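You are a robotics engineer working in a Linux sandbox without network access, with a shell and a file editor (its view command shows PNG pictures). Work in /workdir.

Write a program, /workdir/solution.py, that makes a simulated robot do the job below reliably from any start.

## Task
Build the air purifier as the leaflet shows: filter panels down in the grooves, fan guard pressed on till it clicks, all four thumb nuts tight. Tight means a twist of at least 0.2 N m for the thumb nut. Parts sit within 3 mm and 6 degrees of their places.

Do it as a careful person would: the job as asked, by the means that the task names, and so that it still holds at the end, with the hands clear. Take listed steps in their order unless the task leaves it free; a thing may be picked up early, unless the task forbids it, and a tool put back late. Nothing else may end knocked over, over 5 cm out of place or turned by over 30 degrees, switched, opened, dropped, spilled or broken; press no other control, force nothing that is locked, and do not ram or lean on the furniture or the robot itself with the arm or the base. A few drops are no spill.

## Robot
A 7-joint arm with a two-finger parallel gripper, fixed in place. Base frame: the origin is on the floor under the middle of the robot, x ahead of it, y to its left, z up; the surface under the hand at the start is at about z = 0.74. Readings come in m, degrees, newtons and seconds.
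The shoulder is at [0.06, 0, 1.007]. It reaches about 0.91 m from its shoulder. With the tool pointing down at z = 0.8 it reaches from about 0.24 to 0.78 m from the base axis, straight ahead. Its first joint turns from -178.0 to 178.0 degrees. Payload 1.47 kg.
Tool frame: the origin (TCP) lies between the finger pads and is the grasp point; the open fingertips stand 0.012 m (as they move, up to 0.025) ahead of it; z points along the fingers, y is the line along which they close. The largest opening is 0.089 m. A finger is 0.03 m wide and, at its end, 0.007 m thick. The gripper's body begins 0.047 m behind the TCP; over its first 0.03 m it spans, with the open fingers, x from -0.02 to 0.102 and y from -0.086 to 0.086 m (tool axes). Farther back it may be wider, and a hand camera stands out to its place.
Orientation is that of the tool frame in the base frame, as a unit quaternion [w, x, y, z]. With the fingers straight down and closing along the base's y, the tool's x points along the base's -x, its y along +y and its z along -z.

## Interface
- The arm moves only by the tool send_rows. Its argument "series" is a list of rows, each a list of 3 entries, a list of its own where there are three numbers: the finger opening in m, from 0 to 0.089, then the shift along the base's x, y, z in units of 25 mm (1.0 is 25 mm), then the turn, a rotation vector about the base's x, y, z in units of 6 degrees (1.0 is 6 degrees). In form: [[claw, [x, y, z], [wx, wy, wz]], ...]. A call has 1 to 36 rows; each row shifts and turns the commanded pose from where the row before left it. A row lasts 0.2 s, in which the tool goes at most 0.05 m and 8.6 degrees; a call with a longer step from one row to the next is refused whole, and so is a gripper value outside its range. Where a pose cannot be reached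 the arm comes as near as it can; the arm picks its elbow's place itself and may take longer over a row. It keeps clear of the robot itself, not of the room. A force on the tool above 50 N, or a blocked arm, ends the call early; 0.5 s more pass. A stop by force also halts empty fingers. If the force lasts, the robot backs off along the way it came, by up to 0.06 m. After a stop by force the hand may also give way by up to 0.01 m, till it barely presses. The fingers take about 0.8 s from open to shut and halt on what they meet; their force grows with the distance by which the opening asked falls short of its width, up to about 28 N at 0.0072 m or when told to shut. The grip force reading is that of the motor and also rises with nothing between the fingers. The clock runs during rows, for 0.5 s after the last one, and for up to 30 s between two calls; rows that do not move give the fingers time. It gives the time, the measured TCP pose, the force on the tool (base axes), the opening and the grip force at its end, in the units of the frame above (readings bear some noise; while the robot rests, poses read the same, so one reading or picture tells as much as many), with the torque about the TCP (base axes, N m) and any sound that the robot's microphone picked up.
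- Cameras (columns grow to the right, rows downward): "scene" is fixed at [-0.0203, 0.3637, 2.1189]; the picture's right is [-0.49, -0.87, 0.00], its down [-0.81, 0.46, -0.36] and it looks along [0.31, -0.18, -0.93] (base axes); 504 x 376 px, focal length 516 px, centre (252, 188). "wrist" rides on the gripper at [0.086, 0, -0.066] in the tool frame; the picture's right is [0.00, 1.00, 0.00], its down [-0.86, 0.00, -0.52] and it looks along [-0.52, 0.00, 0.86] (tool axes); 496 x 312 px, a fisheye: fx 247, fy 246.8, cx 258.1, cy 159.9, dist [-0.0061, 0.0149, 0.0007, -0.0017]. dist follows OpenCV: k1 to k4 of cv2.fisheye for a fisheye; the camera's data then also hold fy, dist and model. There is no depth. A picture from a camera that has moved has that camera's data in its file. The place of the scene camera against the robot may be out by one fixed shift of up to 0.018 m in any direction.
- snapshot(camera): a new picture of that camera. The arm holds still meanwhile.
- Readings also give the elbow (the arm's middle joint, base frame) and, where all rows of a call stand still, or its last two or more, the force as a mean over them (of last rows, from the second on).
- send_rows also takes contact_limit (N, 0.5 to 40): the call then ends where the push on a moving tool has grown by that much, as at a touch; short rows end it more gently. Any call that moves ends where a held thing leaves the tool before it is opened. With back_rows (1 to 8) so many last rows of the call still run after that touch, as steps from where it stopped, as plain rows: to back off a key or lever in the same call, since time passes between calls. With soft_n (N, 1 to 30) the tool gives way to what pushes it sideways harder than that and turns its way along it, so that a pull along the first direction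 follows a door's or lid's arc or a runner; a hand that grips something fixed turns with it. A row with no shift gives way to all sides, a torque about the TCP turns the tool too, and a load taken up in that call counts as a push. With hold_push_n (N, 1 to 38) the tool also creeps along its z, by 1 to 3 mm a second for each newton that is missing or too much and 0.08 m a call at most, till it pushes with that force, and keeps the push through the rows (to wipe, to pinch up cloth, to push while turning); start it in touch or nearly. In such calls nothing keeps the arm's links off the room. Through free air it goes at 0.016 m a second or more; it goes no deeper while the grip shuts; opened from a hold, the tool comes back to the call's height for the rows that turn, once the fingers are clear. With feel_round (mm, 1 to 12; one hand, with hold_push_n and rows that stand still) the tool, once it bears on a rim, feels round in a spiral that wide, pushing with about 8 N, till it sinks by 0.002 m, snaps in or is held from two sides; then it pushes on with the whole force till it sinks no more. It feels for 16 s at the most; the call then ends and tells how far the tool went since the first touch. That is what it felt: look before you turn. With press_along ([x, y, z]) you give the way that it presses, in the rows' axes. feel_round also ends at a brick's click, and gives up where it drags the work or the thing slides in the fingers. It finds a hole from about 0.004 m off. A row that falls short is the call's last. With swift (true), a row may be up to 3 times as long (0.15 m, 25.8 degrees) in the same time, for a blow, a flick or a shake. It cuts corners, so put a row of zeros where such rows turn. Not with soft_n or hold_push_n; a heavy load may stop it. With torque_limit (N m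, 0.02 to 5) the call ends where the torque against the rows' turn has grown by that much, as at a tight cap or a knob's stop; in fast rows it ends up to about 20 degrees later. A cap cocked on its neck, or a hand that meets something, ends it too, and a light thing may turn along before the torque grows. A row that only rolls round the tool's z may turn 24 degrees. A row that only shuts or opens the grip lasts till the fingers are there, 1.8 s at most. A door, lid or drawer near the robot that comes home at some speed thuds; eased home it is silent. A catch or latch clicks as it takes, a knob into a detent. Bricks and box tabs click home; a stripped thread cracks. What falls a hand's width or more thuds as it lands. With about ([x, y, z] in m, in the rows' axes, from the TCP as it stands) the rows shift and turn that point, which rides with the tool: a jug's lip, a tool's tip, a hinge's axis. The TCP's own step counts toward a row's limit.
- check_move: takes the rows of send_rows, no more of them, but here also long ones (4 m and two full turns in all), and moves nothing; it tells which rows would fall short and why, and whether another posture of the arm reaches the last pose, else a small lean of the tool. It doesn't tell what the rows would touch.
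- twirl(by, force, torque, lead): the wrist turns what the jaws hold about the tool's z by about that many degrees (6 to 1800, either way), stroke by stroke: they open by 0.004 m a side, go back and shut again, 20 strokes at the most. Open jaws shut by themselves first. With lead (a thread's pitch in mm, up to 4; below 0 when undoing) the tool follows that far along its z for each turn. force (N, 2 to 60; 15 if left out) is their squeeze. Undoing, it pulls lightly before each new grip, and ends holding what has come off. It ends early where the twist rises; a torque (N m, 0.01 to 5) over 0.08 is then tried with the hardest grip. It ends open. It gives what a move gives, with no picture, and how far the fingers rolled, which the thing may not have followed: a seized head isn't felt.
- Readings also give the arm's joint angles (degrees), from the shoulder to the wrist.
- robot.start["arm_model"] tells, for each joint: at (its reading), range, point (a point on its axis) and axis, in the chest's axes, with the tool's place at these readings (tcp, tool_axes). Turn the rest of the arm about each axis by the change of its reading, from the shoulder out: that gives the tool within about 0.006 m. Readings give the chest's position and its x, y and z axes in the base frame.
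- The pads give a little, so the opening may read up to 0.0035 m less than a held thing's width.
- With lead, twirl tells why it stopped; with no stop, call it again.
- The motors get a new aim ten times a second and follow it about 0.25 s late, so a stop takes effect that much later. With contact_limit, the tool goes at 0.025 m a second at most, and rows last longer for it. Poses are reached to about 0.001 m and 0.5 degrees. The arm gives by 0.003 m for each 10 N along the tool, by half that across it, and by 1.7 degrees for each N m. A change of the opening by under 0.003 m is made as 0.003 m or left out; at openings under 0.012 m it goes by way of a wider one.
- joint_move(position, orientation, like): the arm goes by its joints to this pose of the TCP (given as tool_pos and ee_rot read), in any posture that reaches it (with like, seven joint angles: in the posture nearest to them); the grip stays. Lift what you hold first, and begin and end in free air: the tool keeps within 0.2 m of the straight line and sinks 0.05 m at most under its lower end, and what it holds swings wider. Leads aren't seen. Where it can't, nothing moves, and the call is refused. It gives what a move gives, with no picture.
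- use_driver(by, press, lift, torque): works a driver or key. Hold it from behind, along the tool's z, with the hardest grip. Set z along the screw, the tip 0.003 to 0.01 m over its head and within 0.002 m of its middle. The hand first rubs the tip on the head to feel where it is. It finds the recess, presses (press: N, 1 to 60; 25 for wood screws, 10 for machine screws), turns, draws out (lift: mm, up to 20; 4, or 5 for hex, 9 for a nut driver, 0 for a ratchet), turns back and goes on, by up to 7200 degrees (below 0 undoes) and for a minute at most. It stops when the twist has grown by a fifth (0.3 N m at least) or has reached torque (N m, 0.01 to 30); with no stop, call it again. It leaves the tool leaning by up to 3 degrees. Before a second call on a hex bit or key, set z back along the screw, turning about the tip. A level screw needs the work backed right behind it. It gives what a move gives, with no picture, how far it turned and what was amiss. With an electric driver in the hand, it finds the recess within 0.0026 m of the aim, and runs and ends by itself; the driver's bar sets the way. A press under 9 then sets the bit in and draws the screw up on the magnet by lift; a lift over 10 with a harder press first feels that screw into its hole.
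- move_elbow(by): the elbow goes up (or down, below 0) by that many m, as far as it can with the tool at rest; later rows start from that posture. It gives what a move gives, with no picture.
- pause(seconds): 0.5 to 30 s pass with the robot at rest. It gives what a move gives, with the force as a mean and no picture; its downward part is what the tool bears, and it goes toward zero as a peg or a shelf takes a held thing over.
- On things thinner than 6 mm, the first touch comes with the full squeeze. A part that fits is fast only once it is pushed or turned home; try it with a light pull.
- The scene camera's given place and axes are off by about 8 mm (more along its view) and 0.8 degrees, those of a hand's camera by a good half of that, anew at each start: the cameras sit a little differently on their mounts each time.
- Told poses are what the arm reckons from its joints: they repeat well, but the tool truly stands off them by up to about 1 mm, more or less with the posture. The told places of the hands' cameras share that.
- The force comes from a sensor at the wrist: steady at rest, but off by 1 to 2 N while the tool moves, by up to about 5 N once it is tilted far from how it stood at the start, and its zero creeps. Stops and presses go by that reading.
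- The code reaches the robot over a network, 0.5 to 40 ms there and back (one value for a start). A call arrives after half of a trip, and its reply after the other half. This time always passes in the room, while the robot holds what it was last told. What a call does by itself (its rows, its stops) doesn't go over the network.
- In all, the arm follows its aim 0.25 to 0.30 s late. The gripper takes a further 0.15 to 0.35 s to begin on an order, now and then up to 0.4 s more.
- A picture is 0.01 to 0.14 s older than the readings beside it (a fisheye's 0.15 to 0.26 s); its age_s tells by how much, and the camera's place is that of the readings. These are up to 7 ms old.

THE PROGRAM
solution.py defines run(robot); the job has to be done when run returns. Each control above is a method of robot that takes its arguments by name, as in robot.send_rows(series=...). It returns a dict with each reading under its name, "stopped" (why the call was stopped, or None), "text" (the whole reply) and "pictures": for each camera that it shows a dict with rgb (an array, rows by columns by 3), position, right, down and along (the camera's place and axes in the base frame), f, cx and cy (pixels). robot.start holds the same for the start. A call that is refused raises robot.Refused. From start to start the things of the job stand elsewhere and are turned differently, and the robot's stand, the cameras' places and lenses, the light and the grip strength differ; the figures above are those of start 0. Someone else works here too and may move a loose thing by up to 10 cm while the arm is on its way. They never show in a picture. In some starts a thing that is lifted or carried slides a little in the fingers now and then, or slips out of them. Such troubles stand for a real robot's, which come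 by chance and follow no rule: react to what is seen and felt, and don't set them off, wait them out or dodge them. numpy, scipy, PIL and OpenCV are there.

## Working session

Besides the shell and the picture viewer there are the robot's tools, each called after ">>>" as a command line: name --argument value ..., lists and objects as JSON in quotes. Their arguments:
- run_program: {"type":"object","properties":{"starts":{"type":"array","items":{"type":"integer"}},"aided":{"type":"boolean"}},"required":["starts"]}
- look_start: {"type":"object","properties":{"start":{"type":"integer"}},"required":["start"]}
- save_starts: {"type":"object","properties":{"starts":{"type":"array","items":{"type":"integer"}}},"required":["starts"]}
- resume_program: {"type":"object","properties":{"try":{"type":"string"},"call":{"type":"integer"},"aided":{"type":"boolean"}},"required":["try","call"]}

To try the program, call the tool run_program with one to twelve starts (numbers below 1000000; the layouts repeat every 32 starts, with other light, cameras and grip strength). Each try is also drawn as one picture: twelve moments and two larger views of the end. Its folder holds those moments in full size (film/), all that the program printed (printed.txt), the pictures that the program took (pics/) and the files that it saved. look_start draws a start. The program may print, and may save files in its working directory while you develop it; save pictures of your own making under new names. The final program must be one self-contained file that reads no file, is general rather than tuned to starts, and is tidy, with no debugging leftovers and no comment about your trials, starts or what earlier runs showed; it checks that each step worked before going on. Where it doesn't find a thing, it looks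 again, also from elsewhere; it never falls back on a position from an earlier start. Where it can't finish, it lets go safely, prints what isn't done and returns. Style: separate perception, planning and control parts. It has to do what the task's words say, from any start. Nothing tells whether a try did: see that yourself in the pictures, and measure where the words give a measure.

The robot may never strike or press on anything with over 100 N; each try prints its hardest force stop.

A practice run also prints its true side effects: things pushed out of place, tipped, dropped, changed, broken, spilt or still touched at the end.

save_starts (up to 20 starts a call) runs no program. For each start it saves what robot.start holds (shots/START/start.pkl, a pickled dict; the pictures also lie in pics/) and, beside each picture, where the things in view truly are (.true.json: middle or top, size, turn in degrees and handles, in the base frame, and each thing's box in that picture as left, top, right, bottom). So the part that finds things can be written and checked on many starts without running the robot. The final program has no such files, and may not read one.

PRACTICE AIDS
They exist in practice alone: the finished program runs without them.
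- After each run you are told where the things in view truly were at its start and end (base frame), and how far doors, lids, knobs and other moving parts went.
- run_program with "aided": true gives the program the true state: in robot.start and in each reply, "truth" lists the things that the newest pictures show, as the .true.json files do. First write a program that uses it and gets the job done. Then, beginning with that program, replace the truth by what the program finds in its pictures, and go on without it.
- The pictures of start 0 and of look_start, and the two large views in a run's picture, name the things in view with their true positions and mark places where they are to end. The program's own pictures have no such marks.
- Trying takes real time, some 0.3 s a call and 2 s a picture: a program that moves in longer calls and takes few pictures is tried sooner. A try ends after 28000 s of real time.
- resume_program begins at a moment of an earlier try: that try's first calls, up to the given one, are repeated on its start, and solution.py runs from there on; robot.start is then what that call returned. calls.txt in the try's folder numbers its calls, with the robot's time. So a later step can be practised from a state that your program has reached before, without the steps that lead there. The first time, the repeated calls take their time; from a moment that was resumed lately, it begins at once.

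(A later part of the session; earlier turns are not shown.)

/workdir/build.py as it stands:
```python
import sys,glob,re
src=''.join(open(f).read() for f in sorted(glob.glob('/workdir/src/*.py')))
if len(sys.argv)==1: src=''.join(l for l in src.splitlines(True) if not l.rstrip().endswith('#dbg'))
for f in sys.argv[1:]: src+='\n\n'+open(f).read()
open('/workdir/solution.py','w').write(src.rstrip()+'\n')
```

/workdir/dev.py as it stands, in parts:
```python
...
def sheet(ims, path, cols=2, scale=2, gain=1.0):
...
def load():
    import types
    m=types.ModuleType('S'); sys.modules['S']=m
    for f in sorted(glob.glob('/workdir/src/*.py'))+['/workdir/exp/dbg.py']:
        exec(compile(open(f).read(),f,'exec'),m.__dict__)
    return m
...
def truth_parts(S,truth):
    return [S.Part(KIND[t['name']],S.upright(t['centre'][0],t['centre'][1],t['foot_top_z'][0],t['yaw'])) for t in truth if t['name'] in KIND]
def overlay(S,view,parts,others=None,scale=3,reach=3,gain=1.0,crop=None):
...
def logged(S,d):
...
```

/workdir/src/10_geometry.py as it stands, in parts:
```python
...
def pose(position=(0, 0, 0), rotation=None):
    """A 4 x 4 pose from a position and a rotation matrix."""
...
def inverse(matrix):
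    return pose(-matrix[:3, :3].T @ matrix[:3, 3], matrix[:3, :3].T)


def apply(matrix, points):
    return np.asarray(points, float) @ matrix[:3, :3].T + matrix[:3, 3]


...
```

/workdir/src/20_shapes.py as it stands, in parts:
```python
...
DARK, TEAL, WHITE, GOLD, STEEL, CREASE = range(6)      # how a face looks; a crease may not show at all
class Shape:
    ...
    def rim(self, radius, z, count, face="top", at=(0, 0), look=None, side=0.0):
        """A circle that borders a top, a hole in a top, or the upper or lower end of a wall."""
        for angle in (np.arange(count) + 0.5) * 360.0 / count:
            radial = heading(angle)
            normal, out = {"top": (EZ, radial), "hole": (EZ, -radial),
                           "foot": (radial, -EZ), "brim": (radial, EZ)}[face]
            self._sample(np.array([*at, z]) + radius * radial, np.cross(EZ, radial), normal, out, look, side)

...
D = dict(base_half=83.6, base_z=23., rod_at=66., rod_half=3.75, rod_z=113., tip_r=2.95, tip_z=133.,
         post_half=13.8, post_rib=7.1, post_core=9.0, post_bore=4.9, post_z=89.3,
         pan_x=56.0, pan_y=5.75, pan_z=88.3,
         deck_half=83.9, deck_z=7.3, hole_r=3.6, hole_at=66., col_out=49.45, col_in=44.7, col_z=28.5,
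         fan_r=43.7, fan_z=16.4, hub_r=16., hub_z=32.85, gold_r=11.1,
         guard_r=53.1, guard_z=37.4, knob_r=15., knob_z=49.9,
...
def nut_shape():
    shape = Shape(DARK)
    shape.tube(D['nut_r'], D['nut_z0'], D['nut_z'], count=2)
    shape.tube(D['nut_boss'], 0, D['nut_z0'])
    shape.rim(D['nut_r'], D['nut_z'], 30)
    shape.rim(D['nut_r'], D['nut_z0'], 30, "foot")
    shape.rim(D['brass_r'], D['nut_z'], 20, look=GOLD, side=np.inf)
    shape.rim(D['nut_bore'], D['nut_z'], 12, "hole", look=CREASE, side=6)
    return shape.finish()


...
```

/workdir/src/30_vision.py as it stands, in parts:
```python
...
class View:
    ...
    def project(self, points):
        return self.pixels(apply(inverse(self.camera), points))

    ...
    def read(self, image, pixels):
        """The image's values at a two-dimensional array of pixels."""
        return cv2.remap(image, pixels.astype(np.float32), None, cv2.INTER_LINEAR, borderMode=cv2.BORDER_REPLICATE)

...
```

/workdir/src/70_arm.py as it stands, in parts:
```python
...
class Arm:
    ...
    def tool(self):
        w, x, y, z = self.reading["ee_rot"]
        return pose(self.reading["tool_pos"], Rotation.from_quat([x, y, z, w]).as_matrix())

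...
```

```bash
cd /workdir && python - <<'E'
import re
s=open('src/10_geometry.py').read()
s=s.replace("""    return pose(-matrix[:3, :3].T @ matrix[:3, 3], matrix[:3, :3].T)""","""    return np.linalg.inv(matrix)""")
open('src/10_geometry.py','w').write(s)
E
cat > t1.py <<'E'
from dev import *
S=load(); L=logged(S,'010_start9')
print(sorted(L)[-60:])
ims=[]
for c in (271,274,276,278,284,295):
    v=L[c]; T=[p for p in truth_parts(S,v.truth) if p.kind=='nut']
    p=min(T,key=lambda p:np.linalg.norm(p.position-v.tool[:3,3]))
    q=v.project(p.middle).astype(int)
    print(c,p.position, S.apply(S.inverse(v.tool),p.position)*1000)
    ims.append(overlay(S,v,[p],scale=5,gain=1.8,crop=(q[0]-45,q[1]-40,q[0]+45,q[1]+40)))
sheet(ims,'o.png',cols=3,scale=1)
E
python t1.py
```

```text
[234, 237, 240, 243, 246, 248, 250, 252, 255, 258, 271, 274, 276, 278, 280, 283, 286, 289, 292, 294, 300, 303, 306, 308, 310, 312, 315, 318, 320, 326, 329, 332, 334, 336, 342, 345, 347, 349, 351, 354, 356, 362, 365, 368, 370, 372, 378, 381, 383, 385, 387, 389, 391, 393, 395, 397, 400, 403, 405, 409]
271 [ 0.708 -0.237  0.74 ] [ 0.13555725 -0.32177688 53.00594467]
274 [ 0.708 -0.237  0.74 ] [ 1.18014359 -1.06782457 29.12090536]
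276 [ 0.708 -0.238  0.74 ] [ 1.40451004 -0.19163806 29.21285158]
278 [0.536 0.153 0.898] [ 1.25718595 -0.1324872  28.69773248]Traceback (most recent call last):
  File "/workdir/t1.py", line 6, in <module>
    v=L[c]; T=[p for p in truth_parts(S,v.truth) if p.kind=='nut']
      ~^^^
KeyError: 284
```

View /workdir/o.png

```text
The path /workdir/o.png does not exist. Please provide a valid path.
```

```bash
cd /workdir && sed -i 's/(271,274,276,278,284,295)/(271,274,276,278,283,294)/' t1.py && python t1.py | tail -6
```

```text
271 [ 0.708 -0.237  0.74 ] [ 0.13555725 -0.32177688 53.00594467]
274 [ 0.708 -0.237  0.74 ] [ 1.18014359 -1.06782457 29.12090536]
276 [ 0.708 -0.238  0.74 ] [ 1.40451004 -0.19163806 29.21285158]
278 [0.536 0.153 0.898] [ 1.25718595 -0.1324872  28.69773248]
283 [0.535 0.152 0.873] [ 0.49069815 -0.03383513 29.24444228]
294 [0.534 0.152 0.869] [ 1.27154664 -0.31307661 28.98530662]
```

View /workdir/o.png

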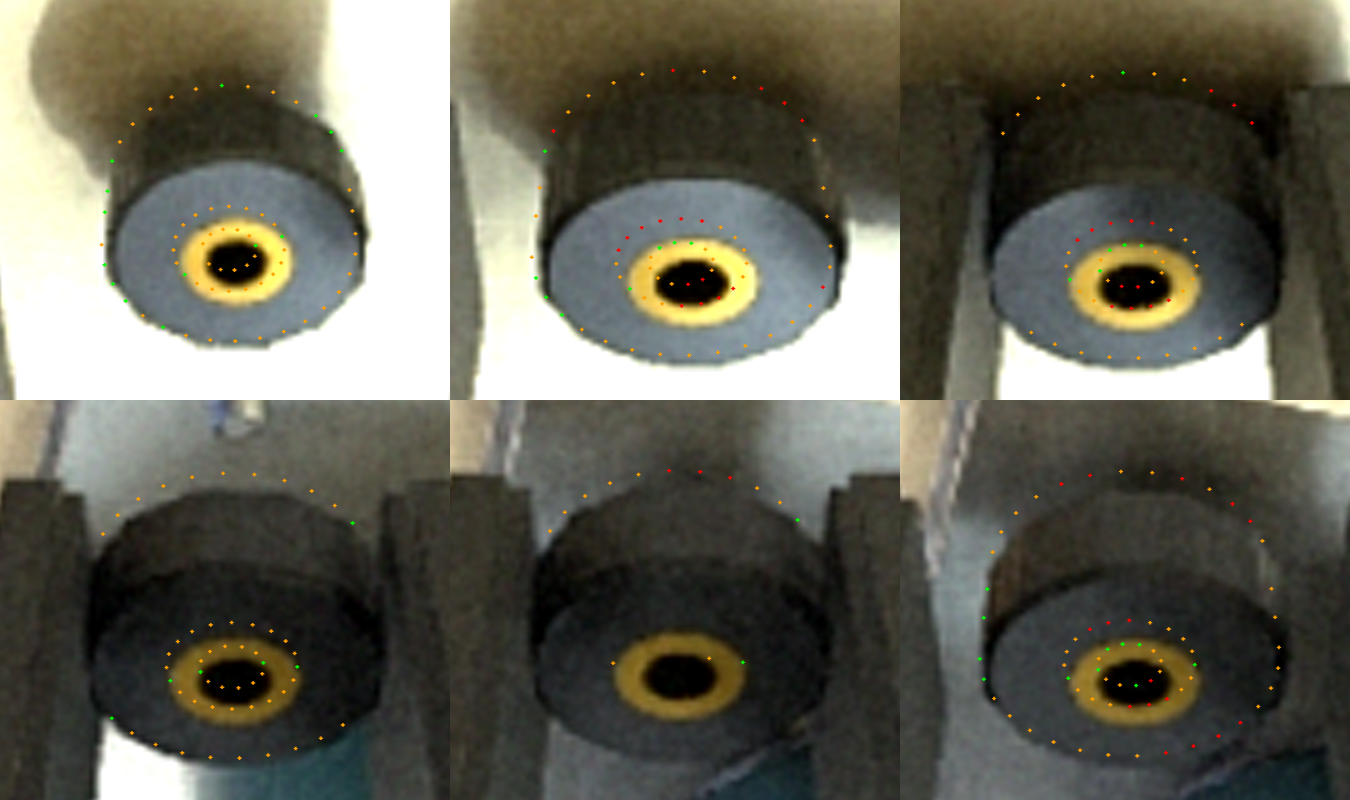

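```bash
cd /workdir && python - <<'E'
s=open('src/20_shapes.py').read()
s=s.replace("""    shape.rim(D['nut_r'], D['nut_z0'], 30, "foot")
""","""    shape.rim(D['nut_r'], D['nut_z'], 30, "brim", look=CREASE, side=11)
    shape.rim(D['nut_r'], D['nut_z0'], 30, "foot")
""")
open('src/20_shapes.py','w').write(s)
E
python build.py exp/dbg.py
```

```text
(no output)
```

>>> run_program --starts '[0,1,2,3,4,5,6,7]' --aided true

```text
start 0: the program ran to its end; ended at 422 s after 231 calls; force stops 0; side effects: none; picture: runs/011_start0/film.png
truly, at the start (base frame, m): purifier base middle [0.487, 0.154, 0.807], turned -38.0 degrees; corner post middle [0.445, 0.524, 0.785], turned -14.0 degrees; corner post middle [0.287, 0.484, 0.785], turned 28.0 degrees; corner post middle [0.331, 0.291, 0.785], turned -116.0 degrees; corner post middle [0.323, 0.384, 0.785], turned 175.0 degrees; filter panel middle [0.385, 0.398, 0.794], turned -85.0 degrees; filter panel middle [0.444, 0.403, 0.794], turned -85.0 degrees; filter panel middle [0.504, 0.409, 0.794], turned -85.0 degrees; filter panel middle [0.564, 0.415, 0.794], turned -85.0 degrees; fan deck middle [0.527, -0.08, 0.755], turned -88.0 degrees; fan unit middle [0.334, -0.064, 0.756], turned -102.0 degrees; fan guard middle [0.379, -0.255, 0.766], turned 118.0 degrees; thumb nut middle [0.54, -0.213, 0.748], turned -178.0 degrees; thumb nut middle [0.468, -0.408, 0.748], turned -112.0 degrees; thumb nut middle [0.49, -0.232, 0.748], turned -61.0 degrees; thumb nut middle [0.671, -0.304, 0.748], turned 95.0 degrees
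truly, at the end (base frame, m): purifier base middle [0.487, 0.154, 0.807], turned -38.0 degrees; corner post middle [0.445, 0.524, 0.785], turned -14.0 degrees; corner post middle [0.287, 0.484, 0.785], turned 28.0 degrees; corner post middle [0.474, 0.246, 0.81], turned -126.0 degrees; corner post middle [0.323, 0.384, 0.785], turned 175.0 degrees; filter panel middle [0.385, 0.398, 0.794], turned -85.0 degrees; filter panel middle [0.444, 0.403, 0.794], turned -85.0 degrees; filter panel middle [0.504, 0.409, 0.794], turned -85.0 degrees; filter panel middle [0.564, 0.415, 0.794], turned -85.0 degrees; fan deck middle [0.527, -0.08, 0.755], turned -88.0 degrees; fan unit middle [0.334, -0.064, 0.756], turned -102.0 degrees; fan guard middle [0.379, -0.255, 0.766], turned 118.0 degrees; thumb nut middle [0.54, -0.213, 0.748], turned -178.0 degrees; thumb nut middle [0.468, -0.408, 0.748], turned -112.0 degrees; thumb nut middle [0.49, -0.232, 0.748], turned -61.0 degrees; thumb nut middle [0.671, -0.304, 0.748], turned 95.0 degrees
Not finished: the corner posts could not be built in

start 1: the program ran to its end; ended at 462 s after 346 calls; force stops 0; side effects: ap deck is still touched; picture: runs/011_start1/film.png
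truly, at the start (base frame, m): purifier base middle [0.508, 0.08, 0.807], turned 98.0 degrees; corner post middle [0.319, 0.155, 0.785], turned 122.0 degrees; corner post middle [0.738, 0.352, 0.785], turned 138.0 degrees; corner post middle [0.383, 0.541, 0.785], turned 52.0 degrees; corner post middle [0.451, 0.482, 0.785], turned -85.0 degrees; filter panel middle [0.401, 0.375, 0.794], turned -122.0 degrees; filter panel middle [0.452, 0.344, 0.794], turned -122.0 degrees; filter panel middle [0.503, 0.312, 0.794], turned -122.0 degrees; filter panel middle [0.554, 0.28, 0.794], turned -122.0 degrees; fan deck middle [0.544, -0.135, 0.755], turned -87.0 degrees; fan unit middle [0.377, -0.079, 0.756], turned -90.0 degrees; fan guard middle [0.34, -0.22, 0.766], turned -117.0 degrees; thumb nut middle [0.6, -0.317, 0.748], turned 97.0 degrees; thumb nut middle [0.525, -0.27, 0.748], turned -73.0 degrees; thumb nut middle [0.543, -0.332, 0.748], turned -148.0 degrees; thumb nut middle [0.399, -0.365, 0.748], turned 176.0 degrees
truly, at the end (base frame, m): purifier base middle [0.508, 0.08, 0.807], turned 98.0 degrees; corner post middle [0.583, 0.024, 0.81], turned 96.0 degrees; corner post middle [0.433, 0.136, 0.81], turned 99.0 degrees; corner post middle [0.453, 0.006, 0.81], turned 8.0 degrees; corner post middle [0.565, 0.154, 0.81], turned -171.0 degrees; filter panel middle [0.518, 0.015, 0.809], turned -172.0 degrees; filter panel middle [0.444, 0.07, 0.809], turned -82.0 degrees; filter panel middle [0.574, 0.089, 0.809], turned -82.0 degrees; fan deck middle [0.511, 0.08, 0.911], turned -81.0 degrees; fan unit middle [0.377, -0.079, 0.756], turned -90.0 degrees; fan guard middle [0.34, -0.22, 0.766], turned -117.0 degrees; thumb nut middle [0.6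, -0.317, 0.748], turned 97.0 degrees; thumb nut middle [0.525, -0.27, 0.748], turned -73.0 degrees; thumb nut middle [0.543, -0.332, 0.748], turned -148.0 degrees; thumb nut middle [0.399, -0.365, 0.748], turned 176.0 degrees; filter holder middle [0.477, 0.328, 0.754], turned -122.0 degrees
Not finished: there is no free spot for the deck

start 2: the program ran to its end; ended at 1351 s after 589 calls; force stops 0; side effects: none; picture: runs/011_start2/film.png
truly, at the start (base frame, m): purifier base middle [0.392, 0.393, 0.807], turned 25.0 degrees; corner post middle [0.037, 0.685, 0.785], turned 39.0 degrees; corner post middle [0.298, 0.726, 0.785], turned -70.0 degrees; corner post middle [0.163, 0.675, 0.785], turned -87.0 degrees; corner post middle [0.088, 0.627, 0.785], turned -41.0 degrees; filter panel middle [0.177, 0.488, 0.794], turned -54.0 degrees; filter panel middle [0.226, 0.523, 0.794], turned -54.0 degrees; filter panel middle [0.274, 0.558, 0.794], turned -54.0 degrees; filter panel middle [0.323, 0.594, 0.794], turned -54.0 degrees; fan deck middle [0.638, 0.291, 0.755], turned -45.0 degrees; fan unit middle [0.472, 0.21, 0.756], turned 118.0 degrees; fan guard middle [0.57, 0.111, 0.766], turned -59.0 degrees; thumb nut middle [0.803, 0.241, 0.748], turned -80.0 degrees; thumb nut middle [0.593, -0.001, 0.748], turned 125.0 degrees; thumb nut middle [0.49, 0.524, 0.748], turned -126.0 degrees; thumb nut middle [0.64, 0.04, 0.748], turned 12.0 degrees
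truly, at the end (base frame, m): purifier base middle [0.392, 0.393, 0.807], turned 25.0 degrees; corner post middle [0.424, 0.481, 0.81], turned -65.0 degrees; corner post middle [0.304, 0.426, 0.81], turned -155.0 degrees; corner post middle [0.479, 0.361, 0.81], turned -155.0 degrees; corner post middle [0.359, 0.306, 0.81], turned -67.0 degrees; fan deck middle [0.391, 0.392, 0.87], turned -66.0 degrees; fan unit middle [0.392, 0.393, 0.881], turned 141.0 degrees; fan guard middle [0.391, 0.392, 0.891], turned -36.0 degrees; thumb nut middle [0.304, 0.425, 0.871], turned -109.0 degrees; thumb nut middle [0.424, 0.48, 0.871], turned 168.0 degrees; thumb nut middle [0.479, 0.361, 0.871], turned 177.0 degrees; thumb nut middle [0.359, 0.305, 0.871], turned 50.0 degrees; filter holder middle [0.25, 0.54, 0.754], turned -54.0 degrees; leaflet middle [0.57, 0.683, 0.873], turned -48.0 degrees

start 3: the program ran to its end; ended at 1489 s after 1668 calls; force stops 0; side effects: none; picture: runs/011_start3/film.png
truly, at the start (base frame, m): purifier base middle [0.369, 0.086, 0.807], turned 89.0 degrees; corner post middle [0.328, 0.348, 0.785], turned -61.0 degrees; corner post middle [0.716, 0.355, 0.785], turned 74.0 degrees; corner post middle [0.537, 0.398, 0.785], turned 73.0 degrees; corner post middle [0.62, 0.41, 0.785], turned 96.0 degrees; filter panel middle [0.42, 0.283, 0.794], turned -96.0 degrees; filter panel middle [0.479, 0.276, 0.794], turned -96.0 degrees; filter panel middle [0.539, 0.27, 0.794], turned -96.0 degrees; filter panel middle [0.599, 0.263, 0.794], turned -96.0 degrees; fan deck middle [0.526, -0.132, 0.755], turned -58.0 degrees; fan unit middle [0.549, 0.114, 0.756], turned -57.0 degrees; fan guard middle [0.323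, -0.216, 0.766], turned 10.0 degrees; thumb nut middle [0.463, -0.467, 0.748], turned -143.0 degrees; thumb nut middle [0.333, -0.396, 0.748], turned 93.0 degrees; thumb nut middle [0.528, -0.478, 0.748], turned -7.0 degrees; thumb nut middle [0.509, -0.376, 0.748], turned -108.0 degrees
truly, at the end (base frame, m): purifier base middle [0.355, 0.068, 0.807], turned 90.0 degrees; corner post middle [0.421, 0.002, 0.81], turned -91.0 degrees; corner post middle [0.289, 0.134, 0.81], turned 90.0 degrees; corner post middle [0.311, 0.014, 0.81], turned 17.0 degrees; corner post middle [0.421, 0.133, 0.81], turned 90.0 degrees; filter panel middle [0.4, -0.35, 0.785], turned 134.0 degrees; filter panel middle [0.479, 0.276, 0.794], turned -96.0 degrees; filter panel middle [0.539, 0.27, 0.794], turned -96.0 degrees; filter panel middle [0.599, 0.263, 0.794], turned -96.0 degrees; fan deck middle [0.526, -0.132, 0.755], turned -58.0 degrees; fan unit middle [0.549, 0.114, 0.756], turned -57.0 degrees; fan guard middle [0.323, -0.216, 0.766], turned 10.0 degrees; thumb nut middle [0.463, -0.467, 0.748], turned -143.0 degrees; thumb nut middle [0.333, -0.396, 0.748], turned 93.0 degrees; thumb nut middle [0.528, -0.478, 0.748], turned -7.0 degrees; thumb nut middle [0.509, -0.376, 0.748], turned -108.0 degrees
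Not finished: the filter panels could not be built in

start 4: the program ran to its end; ended at 49 s after 41 calls; force stops 0; side effects: none; picture: runs/011_start4/film.png
truly, at the start (base frame, m): purifier base middle [0.456, 0.021, 0.807], turned -91.0 degrees; corner post middle [0.443, 0.368, 0.785], turned -116.0 degrees; corner post middle [0.257, 0.349, 0.785], turned -179.0 degrees; corner post middle [0.563, 0.435, 0.785], turned 39.0 degrees; corner post middle [0.244, 0.244, 0.785], turned -69.0 degrees; filter panel middle [0.343, 0.219, 0.794], turned -98.0 degrees; filter panel middle [0.402, 0.211, 0.794], turned -98.0 degrees; filter panel middle [0.462, 0.202, 0.794], turned -98.0 degrees; filter panel middle [0.521, 0.194, 0.794], turned -98.0 degrees; fan deck middle [0.488, -0.211, 0.755], turned -95.0 degrees; fan unit middle [0.277, -0.068, 0.756], turned -9.0 degrees; fan guard middle [0.33, -0.396, 0.766], turned -178.0 degrees; thumb nut middle [0.682, -0.34, 0.748], turned -72.0 degrees; thumb nut middle [0.298, -0.278, 0.748], turned -125.0 degrees; thumb nut middle [0.634, -0.374, 0.748], turned -6.0 degrees; thumb nut middle [0.497, -0.34, 0.748], turned 94.0 degrees
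truly, at the end (base frame, m): purifier base middle [0.456, 0.021, 0.807], turned -91.0 degrees; corner post middle [0.443, 0.368, 0.785], turned -116.0 degrees; corner post middle [0.257, 0.349, 0.785], turned -179.0 degrees; corner post middle [0.563, 0.435, 0.785], turned 39.0 degrees; corner post middle [0.244, 0.244, 0.785], turned -69.0 degrees; filter panel middle [0.343, 0.219, 0.794], turned -98.0 degrees; filter panel middle [0.402, 0.211, 0.794], turned -98.0 degrees; filter panel middle [0.462, 0.202, 0.794], turned -98.0 degrees; filter panel middle [0.521, 0.194, 0.794], turned -98.0 degrees; fan deck middle [0.488, -0.211, 0.755], turned -95.0 degrees; fan unit middle [0.277, -0.068, 0.756], turned -9.0 degrees
CRASH

start 5: the program ran to its end; ended at 1254 s after 560 calls; force stops 0; side effects: none; picture: runs/011_start5/film.png
truly, at the start (base frame, m): purifier base middle [0.464, 0.219, 0.807], turned -156.0 degrees; corner post middle [0.488, 0.597, 0.785], turned -60.0 degrees; corner post middle [0.698, 0.49, 0.785], turned 42.0 degrees; corner post middle [0.32, 0.545, 0.785], turned -15.0 degrees; corner post middle [0.258, 0.397, 0.785], turned -152.0 degrees; filter panel middle [0.334, 0.415, 0.794], turned -90.0 degrees; filter panel middle [0.394, 0.415, 0.794], turned -90.0 degrees; filter panel middle [0.454, 0.415, 0.794], turned -90.0 degrees; filter panel middle [0.514, 0.415, 0.794], turned -90.0 degrees; fan deck middle [0.467, -0.015, 0.755], turned 7.0 degrees; fan unit middle [0.268, 0.115, 0.756], turned -121.0 degrees; fan guard middle [0.319, -0.301, 0.766], turned -20.0 degrees; thumb nut middle [0.592, -0.238, 0.748], turned -148.0 degrees; thumb nut middle [0.434, -0.185, 0.748], turned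 -99.0 degrees; thumb nut middle [0.511, -0.271, 0.748], turned 55.0 degrees; thumb nut middle [0.671, -0.117, 0.748], turned -112.0 degrees
truly, at the end (base frame, m): purifier base middle [0.464, 0.22, 0.807], turned -156.0 degrees; corner post middle [0.498, 0.306, 0.81], turned -67.0 degrees; corner post middle [0.378, 0.253, 0.81], turned 24.0 degrees; filter panel middle [0.438, 0.28, 0.809], turned -156.0 degrees; fan deck middle [0.464, 0.219, 0.87], turned 24.0 degrees; fan unit middle [0.464, 0.219, 0.881], turned -128.0 degrees; fan guard middle [0.464, 0.219, 0.891], turned 63.0 degrees; thumb nut middle [0.43, 0.133, 0.871], turned -80.0 degrees; thumb nut middle [0.551, 0.186, 0.871], turned -62.0 degrees; thumb nut middle [0.498, 0.307, 0.871], turned 83.0 degrees; thumb nut middle [0.377, 0.254, 0.871], turned 4.0 degrees; filter holder middle [0.424, 0.415, 0.754], turned -90.0 degrees; leaflet middle [0.733, 0.147, 0.873], turned -91.0 degrees

start 6: the program ran to its end; ended at 1079 s after 473 calls; force stops 0; side effects: ap nut3 on the floor; picture: runs/011_start6/film.png
truly, at the start (base frame, m): purifier base middle [0.275, 0.343, 0.807], turned -127.0 degrees; corner post middle [-0.054, 0.626, 0.785], turned -172.0 degrees; corner post middle [0.174, 0.679, 0.785], turned 134.0 degrees; corner post middle [0.024, 0.543, 0.785], turned -135.0 degrees; corner post middle [0.087, 0.694, 0.785], turned 48.0 degrees; filter panel middle [0.127, 0.451, 0.794], turned -40.0 degrees; filter panel middle [0.166, 0.497, 0.794], turned -40.0 degrees; filter panel middle [0.205, 0.543, 0.794], turned -40.0 degrees; filter panel middle [0.244, 0.588, 0.794], turned -40.0 degrees; fan deck middle [0.553, 0.302, 0.755], turned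 -43.0 degrees; fan unit middle [0.44, 0.193, 0.756], turned -133.0 degrees; fan guard middle [0.575, 0.08, 0.766], turned -41.0 degrees; thumb nut middle [0.667, 0.164, 0.748], turned 143.0 degrees; thumb nut middle [0.408, 0.087, 0.748], turned 178.0 degrees; thumb nut middle [0.803, 0.339, 0.748], turned 135.0 degrees; thumb nut middle [0.786, 0.062, 0.748], turned -61.0 degrees
truly, at the end (base frame, m): purifier base middle [0.275, 0.343, 0.807], turned -127.0 degrees; corner post middle [0.263, 0.435, 0.81], turned 53.0 degrees; corner post middle [0.183, 0.33, 0.81], turned 52.0 degrees; fan deck middle [0.275, 0.342, 0.87], turned -37.0 degrees; fan unit middle [0.276, 0.343, 0.881], turned -80.0 degrees; fan guard middle [0.275, 0.342, 0.891], turned 11.0 degrees; thumb nut middle [0.368, 0.356, 0.871], turned 93.0 degrees; thumb nut middle [0.262, 0.435, 0.871], turned -144.0 degrees; thumb nut middle [0.183, 0.33, 0.871], turned 130.0 degrees; filter holder middle [0.185, 0.52, 0.754], turned -40.0 degrees

start 7: the program ran to its end; ended at 476 s after 313 calls; force stops 0; side effects: none; picture: runs/011_start7/film.png
truly, at the start (base frame, m): purifier base middle [0.561, 0.149, 0.807], turned 11.0 degrees; corner post middle [0.379, 0.226, 0.785], turned 137.0 degrees; corner post middle [0.342, 0.337, 0.785], turned 174.0 degrees; corner post middle [0.394, 0.509, 0.785], turned -102.0 degrees; corner post middle [0.498, 0.578, 0.785], turned -52.0 degrees; filter panel middle [0.434, 0.408, 0.794], turned -104.0 degrees; filter panel middle [0.492, 0.393, 0.794], turned -104.0 degrees; filter panel middle [0.55, 0.378, 0.794], turned -104.0 degrees; filter panel middle [0.609, 0.364, 0.794], turned -104.0 degrees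; fan deck middle [0.563, -0.08, 0.755], turned -91.0 degrees; fan unit middle [0.378, 0.066, 0.756], turned -163.0 degrees; fan guard middle [0.531, -0.26, 0.766], turned -30.0 degrees; thumb nut middle [0.39, -0.055, 0.748], turned -78.0 degrees; thumb nut middle [0.689, -0.177, 0.748], turned 78.0 degrees; thumb nut middle [0.413, -0.314, 0.748], turned 15.0 degrees; thumb nut middle [0.779, -0.155, 0.748], turned 176.0 degrees
truly, at the end (base frame, m): purifier base middle [0.561, 0.149, 0.807], turned 11.0 degrees; corner post middle [0.638, 0.097, 0.81], turned 100.0 degrees; corner post middle [0.613, 0.226, 0.81], turned -169.0 degrees; corner post middle [0.508, 0.072, 0.81], turned -170.0 degrees; corner post middle [0.387, 0.329, 0.754], turned 70.0 degrees; filter panel middle [0.434, 0.408, 0.794], turned -104.0 degrees; filter panel middle [0.496, 0.407, 0.794], turned -104.0 degrees; filter panel middle [0.55, 0.378, 0.794], turned -104.0 degrees; filter panel middle [0.609, 0.364, 0.794], turned -104.0 degrees; fan deck middle [0.563, -0.08, 0.755], turned -91.0 degrees; fan unit middle [0.378, 0.066, 0.756], turned -163.0 degrees; fan guard middle [0.531, -0.26, 0.766], turned -30.0 degrees; thumb nut middle [0.39, -0.055, 0.748], turned -78.0 degrees; thumb nut middle [0.689, -0.177, 0.748], turned 78.0 degrees; thumb nut middle [0.413, -0.314, 0.748], turned 15.0 degrees; thumb nut middle [0.779, -0.155, 0.748], turned 176.0 degrees
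Not finished: the corner posts could not be built in
```

```bash
cd /workdir; cat > g.sh <<'E'
#!/bin/bash
# g.sh run pattern
grep -nE "${2:-MISHAP|HEARD|calibration|Error|elbow|cpu}" runs/$1/out.txt | cut -c1-${3:-150}
E
chmod +x g.sh; for s in 0 1 2 3 4 5 6 7; do echo "== $s"; ./g.sh 011_start$s | head -14; done; tail -12 runs/011_start4/out.txt | cut -c1-160
```

```text
== 0
22:calibration 0.96 [0.7 -3.1 18.8 0.0 0.3 0.3] vs truth -0.1 -0.6 -0.5 yaw 0.3 tilt 0.0/0
63:MISHAP the fingers did not get round the post
87:MISHAP the fingers did not get round the post
111:MISHAP the fingers did not get round the post
135:MISHAP the fingers did not get round the post
159:MISHAP the fingers did not get round the post
183:MISHAP the fingers did not get round the post
207:MISHAP the fingers did not get round the post
231:MISHAP the fingers did not get round the post
255:MISHAP the fingers did not get round the post
279:MISHAP the fingers did not get round the post
303:MISHAP the fingers did not get round the post
322:cpu 33.58
== 1
10: elbow [159.1 205.1 1199.0] -0.19
32:calibration 0.96 [-3.3 3.0 -8.7 -0.3 -0.5 -0.1] vs truth 0.2 0.1 -0.5 yaw 0.0 tilt 0.0/0
55: elbow [96.9 -181.2 1239.7] -0.17
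104:MISHAP the post is not where it was
126:MISHAP the fingers did not get round the post
150: elbow [28.1 236.0 1184.8] 0.17
308:MISHAP there is no free spot for the deck
309:cpu 33.60
== 2
19: elbow [288.0 -14.0 1197.1] -0.18
22:calibration 0.95 [6.1 1.1 6.0 -0.0 0.1 0.2] vs truth 0.5 0.1 -0.5 yaw -0.8 tilt 0.0/0
97:MISHAP the post is not where it was
125:MISHAP the post is not where it was
273:MISHAP the deck is not where it was
392:HEARD snap 395
540:cpu 38.08
== 3
24: elbow [61.0 -215.1 1212.1] -0.21
27:calibration 0.95 [1.2 4.8 -0.0 -0.5 -0.2 -0.1] vs truth -1.0 -1.3 -0.5 yaw 0.5 tilt 0.0/0
296:MISHAP the post did not go in
479:MISHAP the panel did not go in
544:MISHAP the panel did not go in
609:MISHAP the panel did not go in
674:MISHAP the panel did not go in
739:MISHAP the panel did not go in
804:MISHAP the panel did not go in
869:MISHAP the panel did not go in
934:MISHAP the panel did not go in
999:MISHAP the panel did not go in
1064:MISHAP the panel did not go in
1129:MISHAP the panel did not go in
== 4
61:cpu 2.91
== 5
30:calibration 0.97 [2.8 2.9 -0.1 0.1 0.4 -0.0] vs truth 0.3 -0.5 -0.5 yaw 0.1 tilt 0.0/0
328:HEARD snap 400
452:cpu 36.45
== 6
22:calibration 0.96 [2.1 -0.6 3.7 0.1 -0.2 -0.2] vs truth 0.5 -0.2 -0.5 yaw 0.2 tilt 0.0/0
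241:HEARD snap 274
341:HEARD thud 404
343:HEARD thud 406
364:HEARD thud 431
366:MISHAP the nut has slipped out of the fingers
398:cpu 32.70
== 7
28:calibration 0.96 [2.4 -2.2 -3.2 0.1 -0.2 0.2] vs truth -0.6 0.5 -0.5 yaw -0.3 tilt 0.0/0
71:HEARD thud 68
73:MISHAP the post has slipped out of the fingers
136:MISHAP the post has slipped out of the fingers
196:MISHAP no post was found
226:MISHAP no post was found
255:MISHAP no post was found
285:MISHAP no post was found
314:MISHAP no post was found
343:MISHAP no post was found
372:MISHAP the post is not where it was
395:cpu 60.91
    self.reading = self.robot.send_rows(series=rows, **options)
                   ~~~~~~~~~~~~~~~~~~~~^^^^^^^^^^^^^^^^^^^^^^^^
  File "solution.py", line 1645, in f
    out=getattr(s.r,n)(**k); _CALLS[0]+=1
           ~~~~~~~~~~~~^^
Refused: row 1 steps farther than a row can; nothing moved

cpu 2.91
```

```bash
cd /workdir && echo == 4; sed -n '1,48p' runs/011_start4/out.txt | cut -c1-130 | tail -32; echo == 0;  sed -n '40,64p' runs/011_start0/out.txt | cut -c1-150
```

```text
== 4
    base 0.35 0.16 [-262.4 223.5 740.0]
    base 0.34 0.18 [-273.9 110.4 740.0]
    base 0.34 0.13 [-273.0 544.2 740.0]
    base 0.34 0.16 [-304.5 523.2 740.0]
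    base 0.33 0.22 [-206.7 110.9 740.0]
    base 0.33 0.22 [722.3 -209.3 740.0]
    base 0.33 0.09 [142.7 375.7 740.0]
 go #34 t46 z340.0 off[0.0 0.0 0.0] F[0.0 -0.2 0.2] w88.7  
 go #36 t47 z340.2 off[0.0 0.0 0.0] F[0.1 -0.2 0.3] w88.7  
 go #38 t48 z340.1 off[0.0 0.0 0.0] F[0.0 -0.2 0.3] w88.7  
Traceback (most recent call last):
  File "solution.py", line 1659, in run
    try: _run(_Spy(robot))
         ~~~~^^^^^^^^^^^^^
  File "solution.py", line 1621, in run
    builder.build()
    ~~~~~~~~~~~~~^^
  File "solution.py", line 1600, in build
    self.survey()
    ~~~~~~~~~~~^^
  File "solution.py", line 1377, in survey
    close = self.calibrate(base)
  File "solution.py", line 1362, in calibrate
    views = [self.look_from(bearing(base.position), radius_of(base.position), 0.985, way * wrist)
             ~~~~~~~~~~~~~~^^^^^^^^^^^^^^^^^^^^^^^^^^^^^^^^^^^^^^^^^^^^^^^^^^^^^^^^^^^^^^^^^^^^^^
  File "solution.py", line 1337, in look_from
    self.go(tool_down(at_bearing(angle, radius, height), angle + 180 + wrist))
    ~~~~~~~^^^^^^^^^^^^^^^^^^^^^^^^^^^^^^^^^^^^^^^^^^^^^^^^^^^^^^^^^^^^^^^^^^^
  File "solution.py", line 1330, in go
    stopped = self.arm.travel(plan_route(self.arm.aim, drawn_in(target), self.arm.wrist, points, self.relief()))
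  File "solution.py", line 1251, in travel
    stopped = self.follow(poses, rest=2)
== 0
    nut 0.62 0.84 [467.4 -407.4 740.0]
    nut 0.58 0.87 [489.4 -231.8 740.0]
found [('base', '-0.1 -0.6 -0.5 '), ('leaflet', ''), ('deck', '-0.4 -0.5 -0.7 '), ('guard', '1.7 -1.0 -1.1 y'), ('panel', '0.7 -0.2 0.1 ya'), ('panel'
post 0.60 [331.7 292.0 740.0] lean [0.0 0.0 -0.0]
 go #39 t75 z127.2 off[-0.1 0.2 0.3] F[0.2 0.1 -0.3] w44.5  
  confirm post 0.85 81 [-0.1 -1.1 0.3 0.0 0.0 0.3] vs truth 0.6 -0.1 -0.1 yaw -0.2 tilt 0.0/0
 down #42 t78 z87.4 off[0.0 0.2 0.3] F[0.1 -0.3 -0.2] w44.5  
  confirm post 0.67 87 [0.3 0.6 0.6 0.0 0.0 -0.3] vs truth 0.9 0.5 0.6 yaw -0.5 tilt 0.0/0
 shut #44 t79 z87.2 off[-0.1 -0.0 0.1] F[0.2 -0.3 -0.1] w28.1  
  hold 0.75 67 [-0.3 0.5 -0.6 0.0 0.0 0.6] vs truth -0.4 0.3 0.4 yaw -0.4 tilt 0.0/0
 go #46 t83 z241.7 off[-0.2 -0.5 -0.3] F[0.5 -0.1 -0.7] w28.1  
  held 1 0.79 67 [0.1 0.2 -0.1 0.2 -0.2 -0.0] vs truth -0.3 -0.2 -0.2 yaw -0.5 tilt 0.5/0
  assembly 0.95 174 0.20 [-0.5 -0.6 -0.3 0.0 0.0 0.3] vs truth -0.6 -1.1 -0.8 yaw 0.6 tilt 0.0/0
  held 1 0.75 67 [-0.0 -0.0 -0.1 0.0 -0.1 -0.1] vs truth 0.2 -0.1 -0.0 yaw -0.6 tilt 0.2/0
  held 1 0.78 58 [0.2 -0.1 0.1 -0.1 -0.3 -0.1] vs truth -0.4 0.2 0.2 yaw -0.2 tilt 0.3/0
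 lowered 0 [0.0 0.0 0.0] height 0.93 #52 t92 z111.9 off[0.6 0.3 0.0] F[0.0 -0.4 0.3] w28.1 stopped in row 30: touch 
  assembly 0.88 238 0.12 [0.4 0.6 1.6 0.0 0.0 0.0] vs truth -0.2 -0.5 0.8 yaw 0.6 tilt 0.0/0
  inspect 0.86 74 [0.0 -0.1 -0.2 0.0 0.0 0.9] vs truth 0.5 -0.1 0.8 yaw -0.6 tilt 0.0/0
post 0.61 [446.0 524.5 740.0] lean [0.0 0.0 -0.0]
 go #57 t99 z126.6 off[0.0 0.0 -0.1] F[0.1 0.0 -0.5] w43.9  
  confirm post 0.58 81 [-0.6 -0.2 0.7 0.0 0.0 -0.9] vs truth 0.5 0.3 0.3 yaw 0.3 tilt 0.0/0
 down #60 t102 z87.2 off[0.0 -0.2 -0.2] F[-0.1 -0.3 0.1] w43.9  
  confirm post 0.49 87 [-0.1 -0.0 0.1 0.0 0.0 -0.2] vs truth 0.3 0.3 0.4 yaw 0.1 tilt 0.0/0
MISHAP the fingers did not get round the post
 go #64 t110 z289.6 off[0.2 0.3 -0.2] F[-0.0 0.0 -0.2] w88.9  
```

```bash
cd /workdir && echo == 7; sed -n '52,76p;118,137p' runs/011_start7/out.txt | cut -c1-150|grep -v '^    '; echo == 6;  sed -n '322,368p' runs/011_start6/out.txt | cut -c1-150
```

```text
== 7
 down #46 t83 z87.4 off[0.3 0.2 0.1] F[-0.1 0.0 -0.1] w44.5  
  confirm post 0.76 83 [0.2 0.5 0.5 0.0 -0.0 -0.1] vs truth 0.1 0.1 0.6 yaw -0.1 tilt 0.0/0
 shut #48 t84 z87.5 off[0.3 0.2 0.2] F[-0.2 -0.1 -0.1] w28.1  
  hold 0.71 63 [-0.3 -0.1 -0.0 0.1 0.2 -1.0] vs truth -0.6 -0.2 0.3 yaw 1.0 tilt 0.0/0
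 go #50 t89 z242.6 off[-0.2 -0.1 -0.1] F[0.1 -0.4 -0.6] w28.1  
  held 1 0.83 63 [-0.2 0.1 -0.7 0.3 0.0 -0.0] vs truth -0.1 -0.7 -0.2 yaw 0.8 tilt 0.3/0
  assembly 0.98 174 0.21 [-0.8 0.4 -0.4 -0.0 0.0 -0.1] vs truth -1.3 0.8 -0.9 yaw -0.4 tilt 0.0/0
  held 1 0.84 63 [-0.1 0.1 -0.2 0.1 -0.1 -0.1] vs truth -1.2 -0.3 -0.8 yaw 0.7 tilt 0.4/0
  held 1 0.71 58 [0.3 0.2 0.5 0.1 -0.1 -0.0] vs truth -0.4 0.1 -0.1 yaw 0.7 tilt 0.1/0
 lowered 0 [0.0 0.0 0.0] height 0.52 #56 t98 z112.3 off[0.6 -0.0 0.0] F[-0.2 -0.2 0.3] w28.1 stopped in row 30: touch 
  assembly 0.88 241 0.13 [0.3 -0.6 0.4 -0.0 0.0 0.1] vs truth -1.0 0.2 -0.4 yaw -0.3 tilt 0.0/0
  inspect 0.73 77 [0.3 0.1 -0.1 0.0 -0.0 -0.8] vs truth -0.7 -0.2 -0.4 yaw -0.1 tilt 0.0/0
post 0.65 [341.5 336.6 740.0] lean [0.0 -0.0 0.0]
 go #61 t106 z126.5 off[-0.3 0.1 -0.2] F[-0.1 0.1 -0.4] w44.1  
  confirm post 0.83 81 [-0.6 -0.1 0.5 0.0 -0.0 1.2] vs truth -1.2 -0.4 0.2 yaw -0.4 tilt 0.0/0
 down #64 t109 z87.3 off[-0.3 0.5 -0.0] F[-0.2 0.1 -0.3] w44.1  
  confirm post 0.66 79 [0.6 -0.1 1.0 0.0 -0.0 0.2] vs truth -0.6 -0.6 1.1 yaw -0.2 tilt 0.0/0
 shut #66 t110 z87.4 off[-0.2 0.6 0.1] F[-0.3 0.0 -0.2] w28.1  
  hold 0.71 58 [-0.9 -0.1 -0.8 0.1 -0.1 0.1] vs truth -0.5 0.0 1.1 yaw 0.4 tilt 0.0/0
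HEARD thud 68
 go #68 t113 z241.4 off[0.0 0.0 0.0] F[-0.3 -0.1 -0.6] w0.0 stopped in row 13: the held thing left the tool thud
MISHAP the post has slipped out of the fingers
 go #70 t119 z289.5 off[0.0 0.0 0.0] F[-0.1 -0.3 -0.4] w88.9  
 go #72 t122 z290.5 off[-0.1 0.3 0.2] F[0.1 0.1 -0.5] w88.9  
 go #74 t128 z290.6 off[0.1 0.2 0.4] F[-0.3 -0.0 -0.3] w88.9  
 shut #102 t169 z87.2 off[-0.1 -0.2 0.1] F[-0.2 -0.1 -0.4] w28.1  
  hold 0.59 58 [-0.4 -0.3 -0.6 0.1 -0.1 0.0] vs truth 0.0 0.5 0.6 yaw -0.0 tilt 0.0/0
 go #104 t173 z242.7 off[0.1 -0.5 0.1] F[0.2 -0.2 -0.8] w28.1  
  held 1 0.77 60 [-0.0 0.0 -0.1 0.0 -0.0 -0.0] vs truth 0.1 0.3 1.0 yaw -0.5 tilt 0.3/0
  assembly 0.84 316 0.17 [-0.0 0.2 0.2 0.0 0.0 0.1] vs truth -0.8 0.5 0.1 yaw -0.3 tilt 0.0/0
  held 1 0.75 59 [-0.1 0.0 -0.5 0.1 0.0 0.1] vs truth -0.7 0.4 -0.3 yaw -0.4 tilt 0.3/0
  held 1 0.78 54 [0.4 0.1 0.2 0.1 -0.2 0.0] vs truth -0.5 0.5 0.2 yaw -0.4 tilt 0.2/0
 lowered 0 [0.0 0.0 0.0] height 0.09 #110 t182 z112.2 off[1.1 0.1 0.0] F[-0.5 -0.2 0.1] w28.1 stopped in row 30: touch 
  assembly 0.86 335 0.11 [0.5 -0.1 0.1 -0.0 0.0 -0.0] vs truth -0.3 0.4 0.2 yaw -0.3 tilt 0.0/0
  inspect 0.83 77 [-0.2 -0.0 -0.3 -0.0 -0.0 -0.2] vs truth 0.1 0.5 0.1 yaw -0.5 tilt 0.0/0
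post 1.10 [497.8 578.9 739.1] lean [5.6 -8.3 0.0]
 go #115 t190 z128.1 off[0.1 -0.1 0.0] F[-0.1 0.1 -0.7] w44.1  
  confirm post 0.91 92 [-1.2 -1.1 0.7 0.0 -0.0 3.1] vs truth -1.3 -0.2 -0.5 yaw -0.5 tilt 0.0/0
 down #118 t195 z87.4 off[0.6 -0.0 0.3] F[-0.4 -0.1 -0.5] w44.1  
  confirm post 0.78 82 [0.4 -0.1 0.3 0.0 0.0 0.1] vs truth -0.9 -0.3 -0.2 yaw -0.4 tilt 0.0/0
 shut #120 t197 z87.6 off[0.6 -0.0 0.5] F[-0.3 -0.1 -0.4] w28.1  
  hold 0.71 59 [-0.1 -0.1 0.0 0.1 -0.0 -0.4] vs truth -0.8 -0.3 -0.3 yaw -0.1 tilt 0.0/0
 go #122 t202 z244.0 off[0.0 0.0 0.0] F[-0.5 0.3 -0.4] w0.0 stopped in row 21: the held thing left the tool 
MISHAP the post has slipped out of the fingers
 go #124 t208 z290.4 off[0.0 0.0 0.0] F[-0.5 -0.3 -0.4] w88.9  
== 6
nut 6.00 [675.0 75.0 740.0] lean [0.0 -0.0 0.0]
 go #381 t807 z52.9 off[-0.2 -0.1 0.0] F[0.6 0.0 -0.4] w42.2  
  confirm nut 0.86 79 [1.3 0.4 0.3 -0.0 -0.0 -0.0] vs truth 0.3 -0.6 -0.1 yaw 0.0 tilt 0.0/0
 down #384 t809 z28.5 off[0.1 -0.0 -0.2] F[0.4 -0.5 0.3] w42.2  
  confirm nut 0.80 79 [-1.8 -0.1 -0.7 0.0 -0.0 -0.0] vs truth -1.5 -0.7 -0.8 yaw 0.0 tilt 0.0/0
 shut #386 t811 z28.7 off[0.1 -0.0 0.0] F[0.4 -0.5 0.2] w27.0  
  hold 0.80 65 [3.0 0.4 1.5 -0.1 -0.1 0.1] vs truth -2.4 -0.1 -1.8 yaw 0.0 tilt 0.0/0
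 go #388 t816 z187.5 off[0.1 0.1 -0.2] F[-0.1 -0.4 -0.3] w27.0  
  held 1 0.97 65 [0.0 0.3 0.1 0.2 0.0 0.0] vs truth -0.3 -3.3 -1.6 yaw 0.0 tilt 0.1/0
  assembly 0.96 135 0.14 [1.7 -3.2 -1.5 0.0 0.0 0.0] vs truth 0.3 -0.6 -0.3 yaw 0.1 tilt 0.0/0
  held 1 1.00 62 [-0.0 0.1 0.1 0.2 -0.0 0.0] vs truth 0.2 -2.7 -1.4 yaw 0.0 tilt 0.3/0
  held 1 0.98 59 [0.0 0.2 0.1 0.1 0.0 -0.0] vs truth 0.4 -2.6 -1.3 yaw 0.0 tilt 0.4/0
 lowered 0 [0.0 0.0 0.0] height 8.72 #394 t820 z161.7 off[-0.1 0.1 0.0] F[-0.2 -1.2 -0.1] w27.0 stopped in row 4: touch 
  held 1 0.98 60 [0.0 0.3 0.2 0.1 0.0 -0.0] vs truth 0.4 -2.0 -1.0 yaw 0.0 tilt 0.3/1
 lowered 1 [0.9 0.0 0.0] height 8.95 #397 t822 z161.7 off[-0.2 -0.3 0.0] F[0.2 -0.3 -0.3] w27.0 stopped in row 3: touch 
  held 1 0.98 59 [0.0 0.2 0.2 0.1 0.0 0.0] vs truth 0.1 -2.0 -1.1 yaw 0.0 tilt 0.3/1
 lowered 2 [0.0 0.9 0.0] height 8.64 #400 t824 z161.2 off[-0.1 -0.2 0.0] F[0.4 -0.3 -0.3] w27.0 stopped in row 3: touch 
  held 1 0.98 60 [0.0 0.3 0.2 -0.0 0.0 0.0] vs truth -0.5 -1.3 -0.4 yaw 0.0 tilt 0.2/2
 lowered 3 [-0.9 0.0 0.0] height 8.45 #403 t826 z160.8 off[-0.2 0.6 0.0] F[0.3 -0.3 0.5] w27.0 stopped in row 3: touch 
HEARD thud 404
  nut 0.09 53 [-0.5 -0.2 -0.3 0.0 -0.0 -0.0] vs truth -80.1 -107.2 5.8 yaw 0.0 tilt 0.0/0
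HEARD thud 406
 twirl 0.00 0 #407 t832 z158.2 off[0.0 0.0 0.0] F[0.2 0.3 1.3] w0.0   the jaws are shut, and hold nothing
  assembly 0.99 114 0.17 [-0.2 0.1 0.1 -0.0 0.0 0.0] vs truth 0.1 -0.5 -0.2 yaw 0.1 tilt 0.0/0
  inspect 0.19 43 [-2.0 0.9 0.9 -0.0 -0.0 -0.0] vs truth -81.8 -106.1 1.0 yaw 0.0 tilt 0.0/0
nut 10.33 [802.4 340.8 740.0] lean [17.5 -30.3 0.0]
 go #411 t841 z56.7 off[0.1 0.1 -0.2] F[-0.2 -0.5 -0.7] w42.6  
  confirm nut 0.85 67 [0.6 -2.3 0.7 -0.0 -0.0 0.0] vs truth -0.0 -0.5 0.3 yaw 0.0 tilt 0.0/0
 down #414 t843 z33.5 off[0.0 0.4 0.3] F[-0.4 -0.4 -0.3] w42.6  
  confirm nut 0.87 68 [0.1 0.2 0.7 -0.0 0.0 0.0] vs truth 0.1 -0.3 1.0 yaw 0.0 tilt 0.0/0
 shut #416 t845 z33.6 off[0.0 0.3 0.4] F[-0.3 -0.4 -0.2] w25.8  
  hold 0.84 58 [0.2 0.6 -0.2 0.0 -0.3 -0.1] vs truth 0.4 -0.5 1.2 yaw 0.0 tilt 0.0/0
 go #418 t851 z62.5 off[-0.0 -0.0 0.1] F[0.0 -0.5 -0.9] w25.8  
  held 1 0.86 58 [0.0 -0.0 -0.1 -0.0 0.0 0.0] vs truth 0.2 -0.1 0.9 yaw 0.0 tilt 0.1/0
 put down #421 t853 z33.7 off[0.2 0.1 0.0] F[0.2 -0.6 -0.7] w25.8 stopped in row 5: touch 
nut 6.00 [625.0 300.0 740.0] lean [0.0 -0.0 0.0]
 go #424 t860 z52.1 off[-0.2 0.1 -0.5] F[0.7 -0.2 -0.5] w42.6  
  confirm nut 0.79 78 [-0.2 -0.1 0.2 0.0 -0.0 -0.0] vs truth -1.2 -1.1 -0.2 yaw 0.0 tilt 0.0/0
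 down #427 t863 z28.1 off[-0.4 0.3 -0.5] F[0.1 -0.4 -0.4] w42.6  
  confirm nut 0.76 78 [-2.2 -0.1 -1.3 0.0 -0.0 -0.0] vs truth -3.5 -1.2 -1.5 yaw 0.0 tilt 0.0/0
 shut #429 t864 z28.3 off[-0.3 0.2 -0.3] F[0.2 -0.4 -0.4] w27.0  
  hold 0.80 60 [2.6 0.9 1.7 0.1 0.2 -0.1] vs truth -3.6 -0.7 -2.1 yaw 0.0 tilt 0.0/0
HEARD thud 431
 go #431 t867 z217.6 off[0.0 0.0 0.0] F[0.7 0.2 -0.6] w0.0 stopped in row 8: the held thing left the tool thud
MISHAP the nut has slipped out of the fingers
 go #433 t873 z290.5 off[0.0 0.0 0.0] F[0.5 -0.3 -0.1] w88.9  
 go #435 t875 z289.8 off[0.1 -0.1 -0.1] F[0.6 -0.4 -0.4] w88.9  
```

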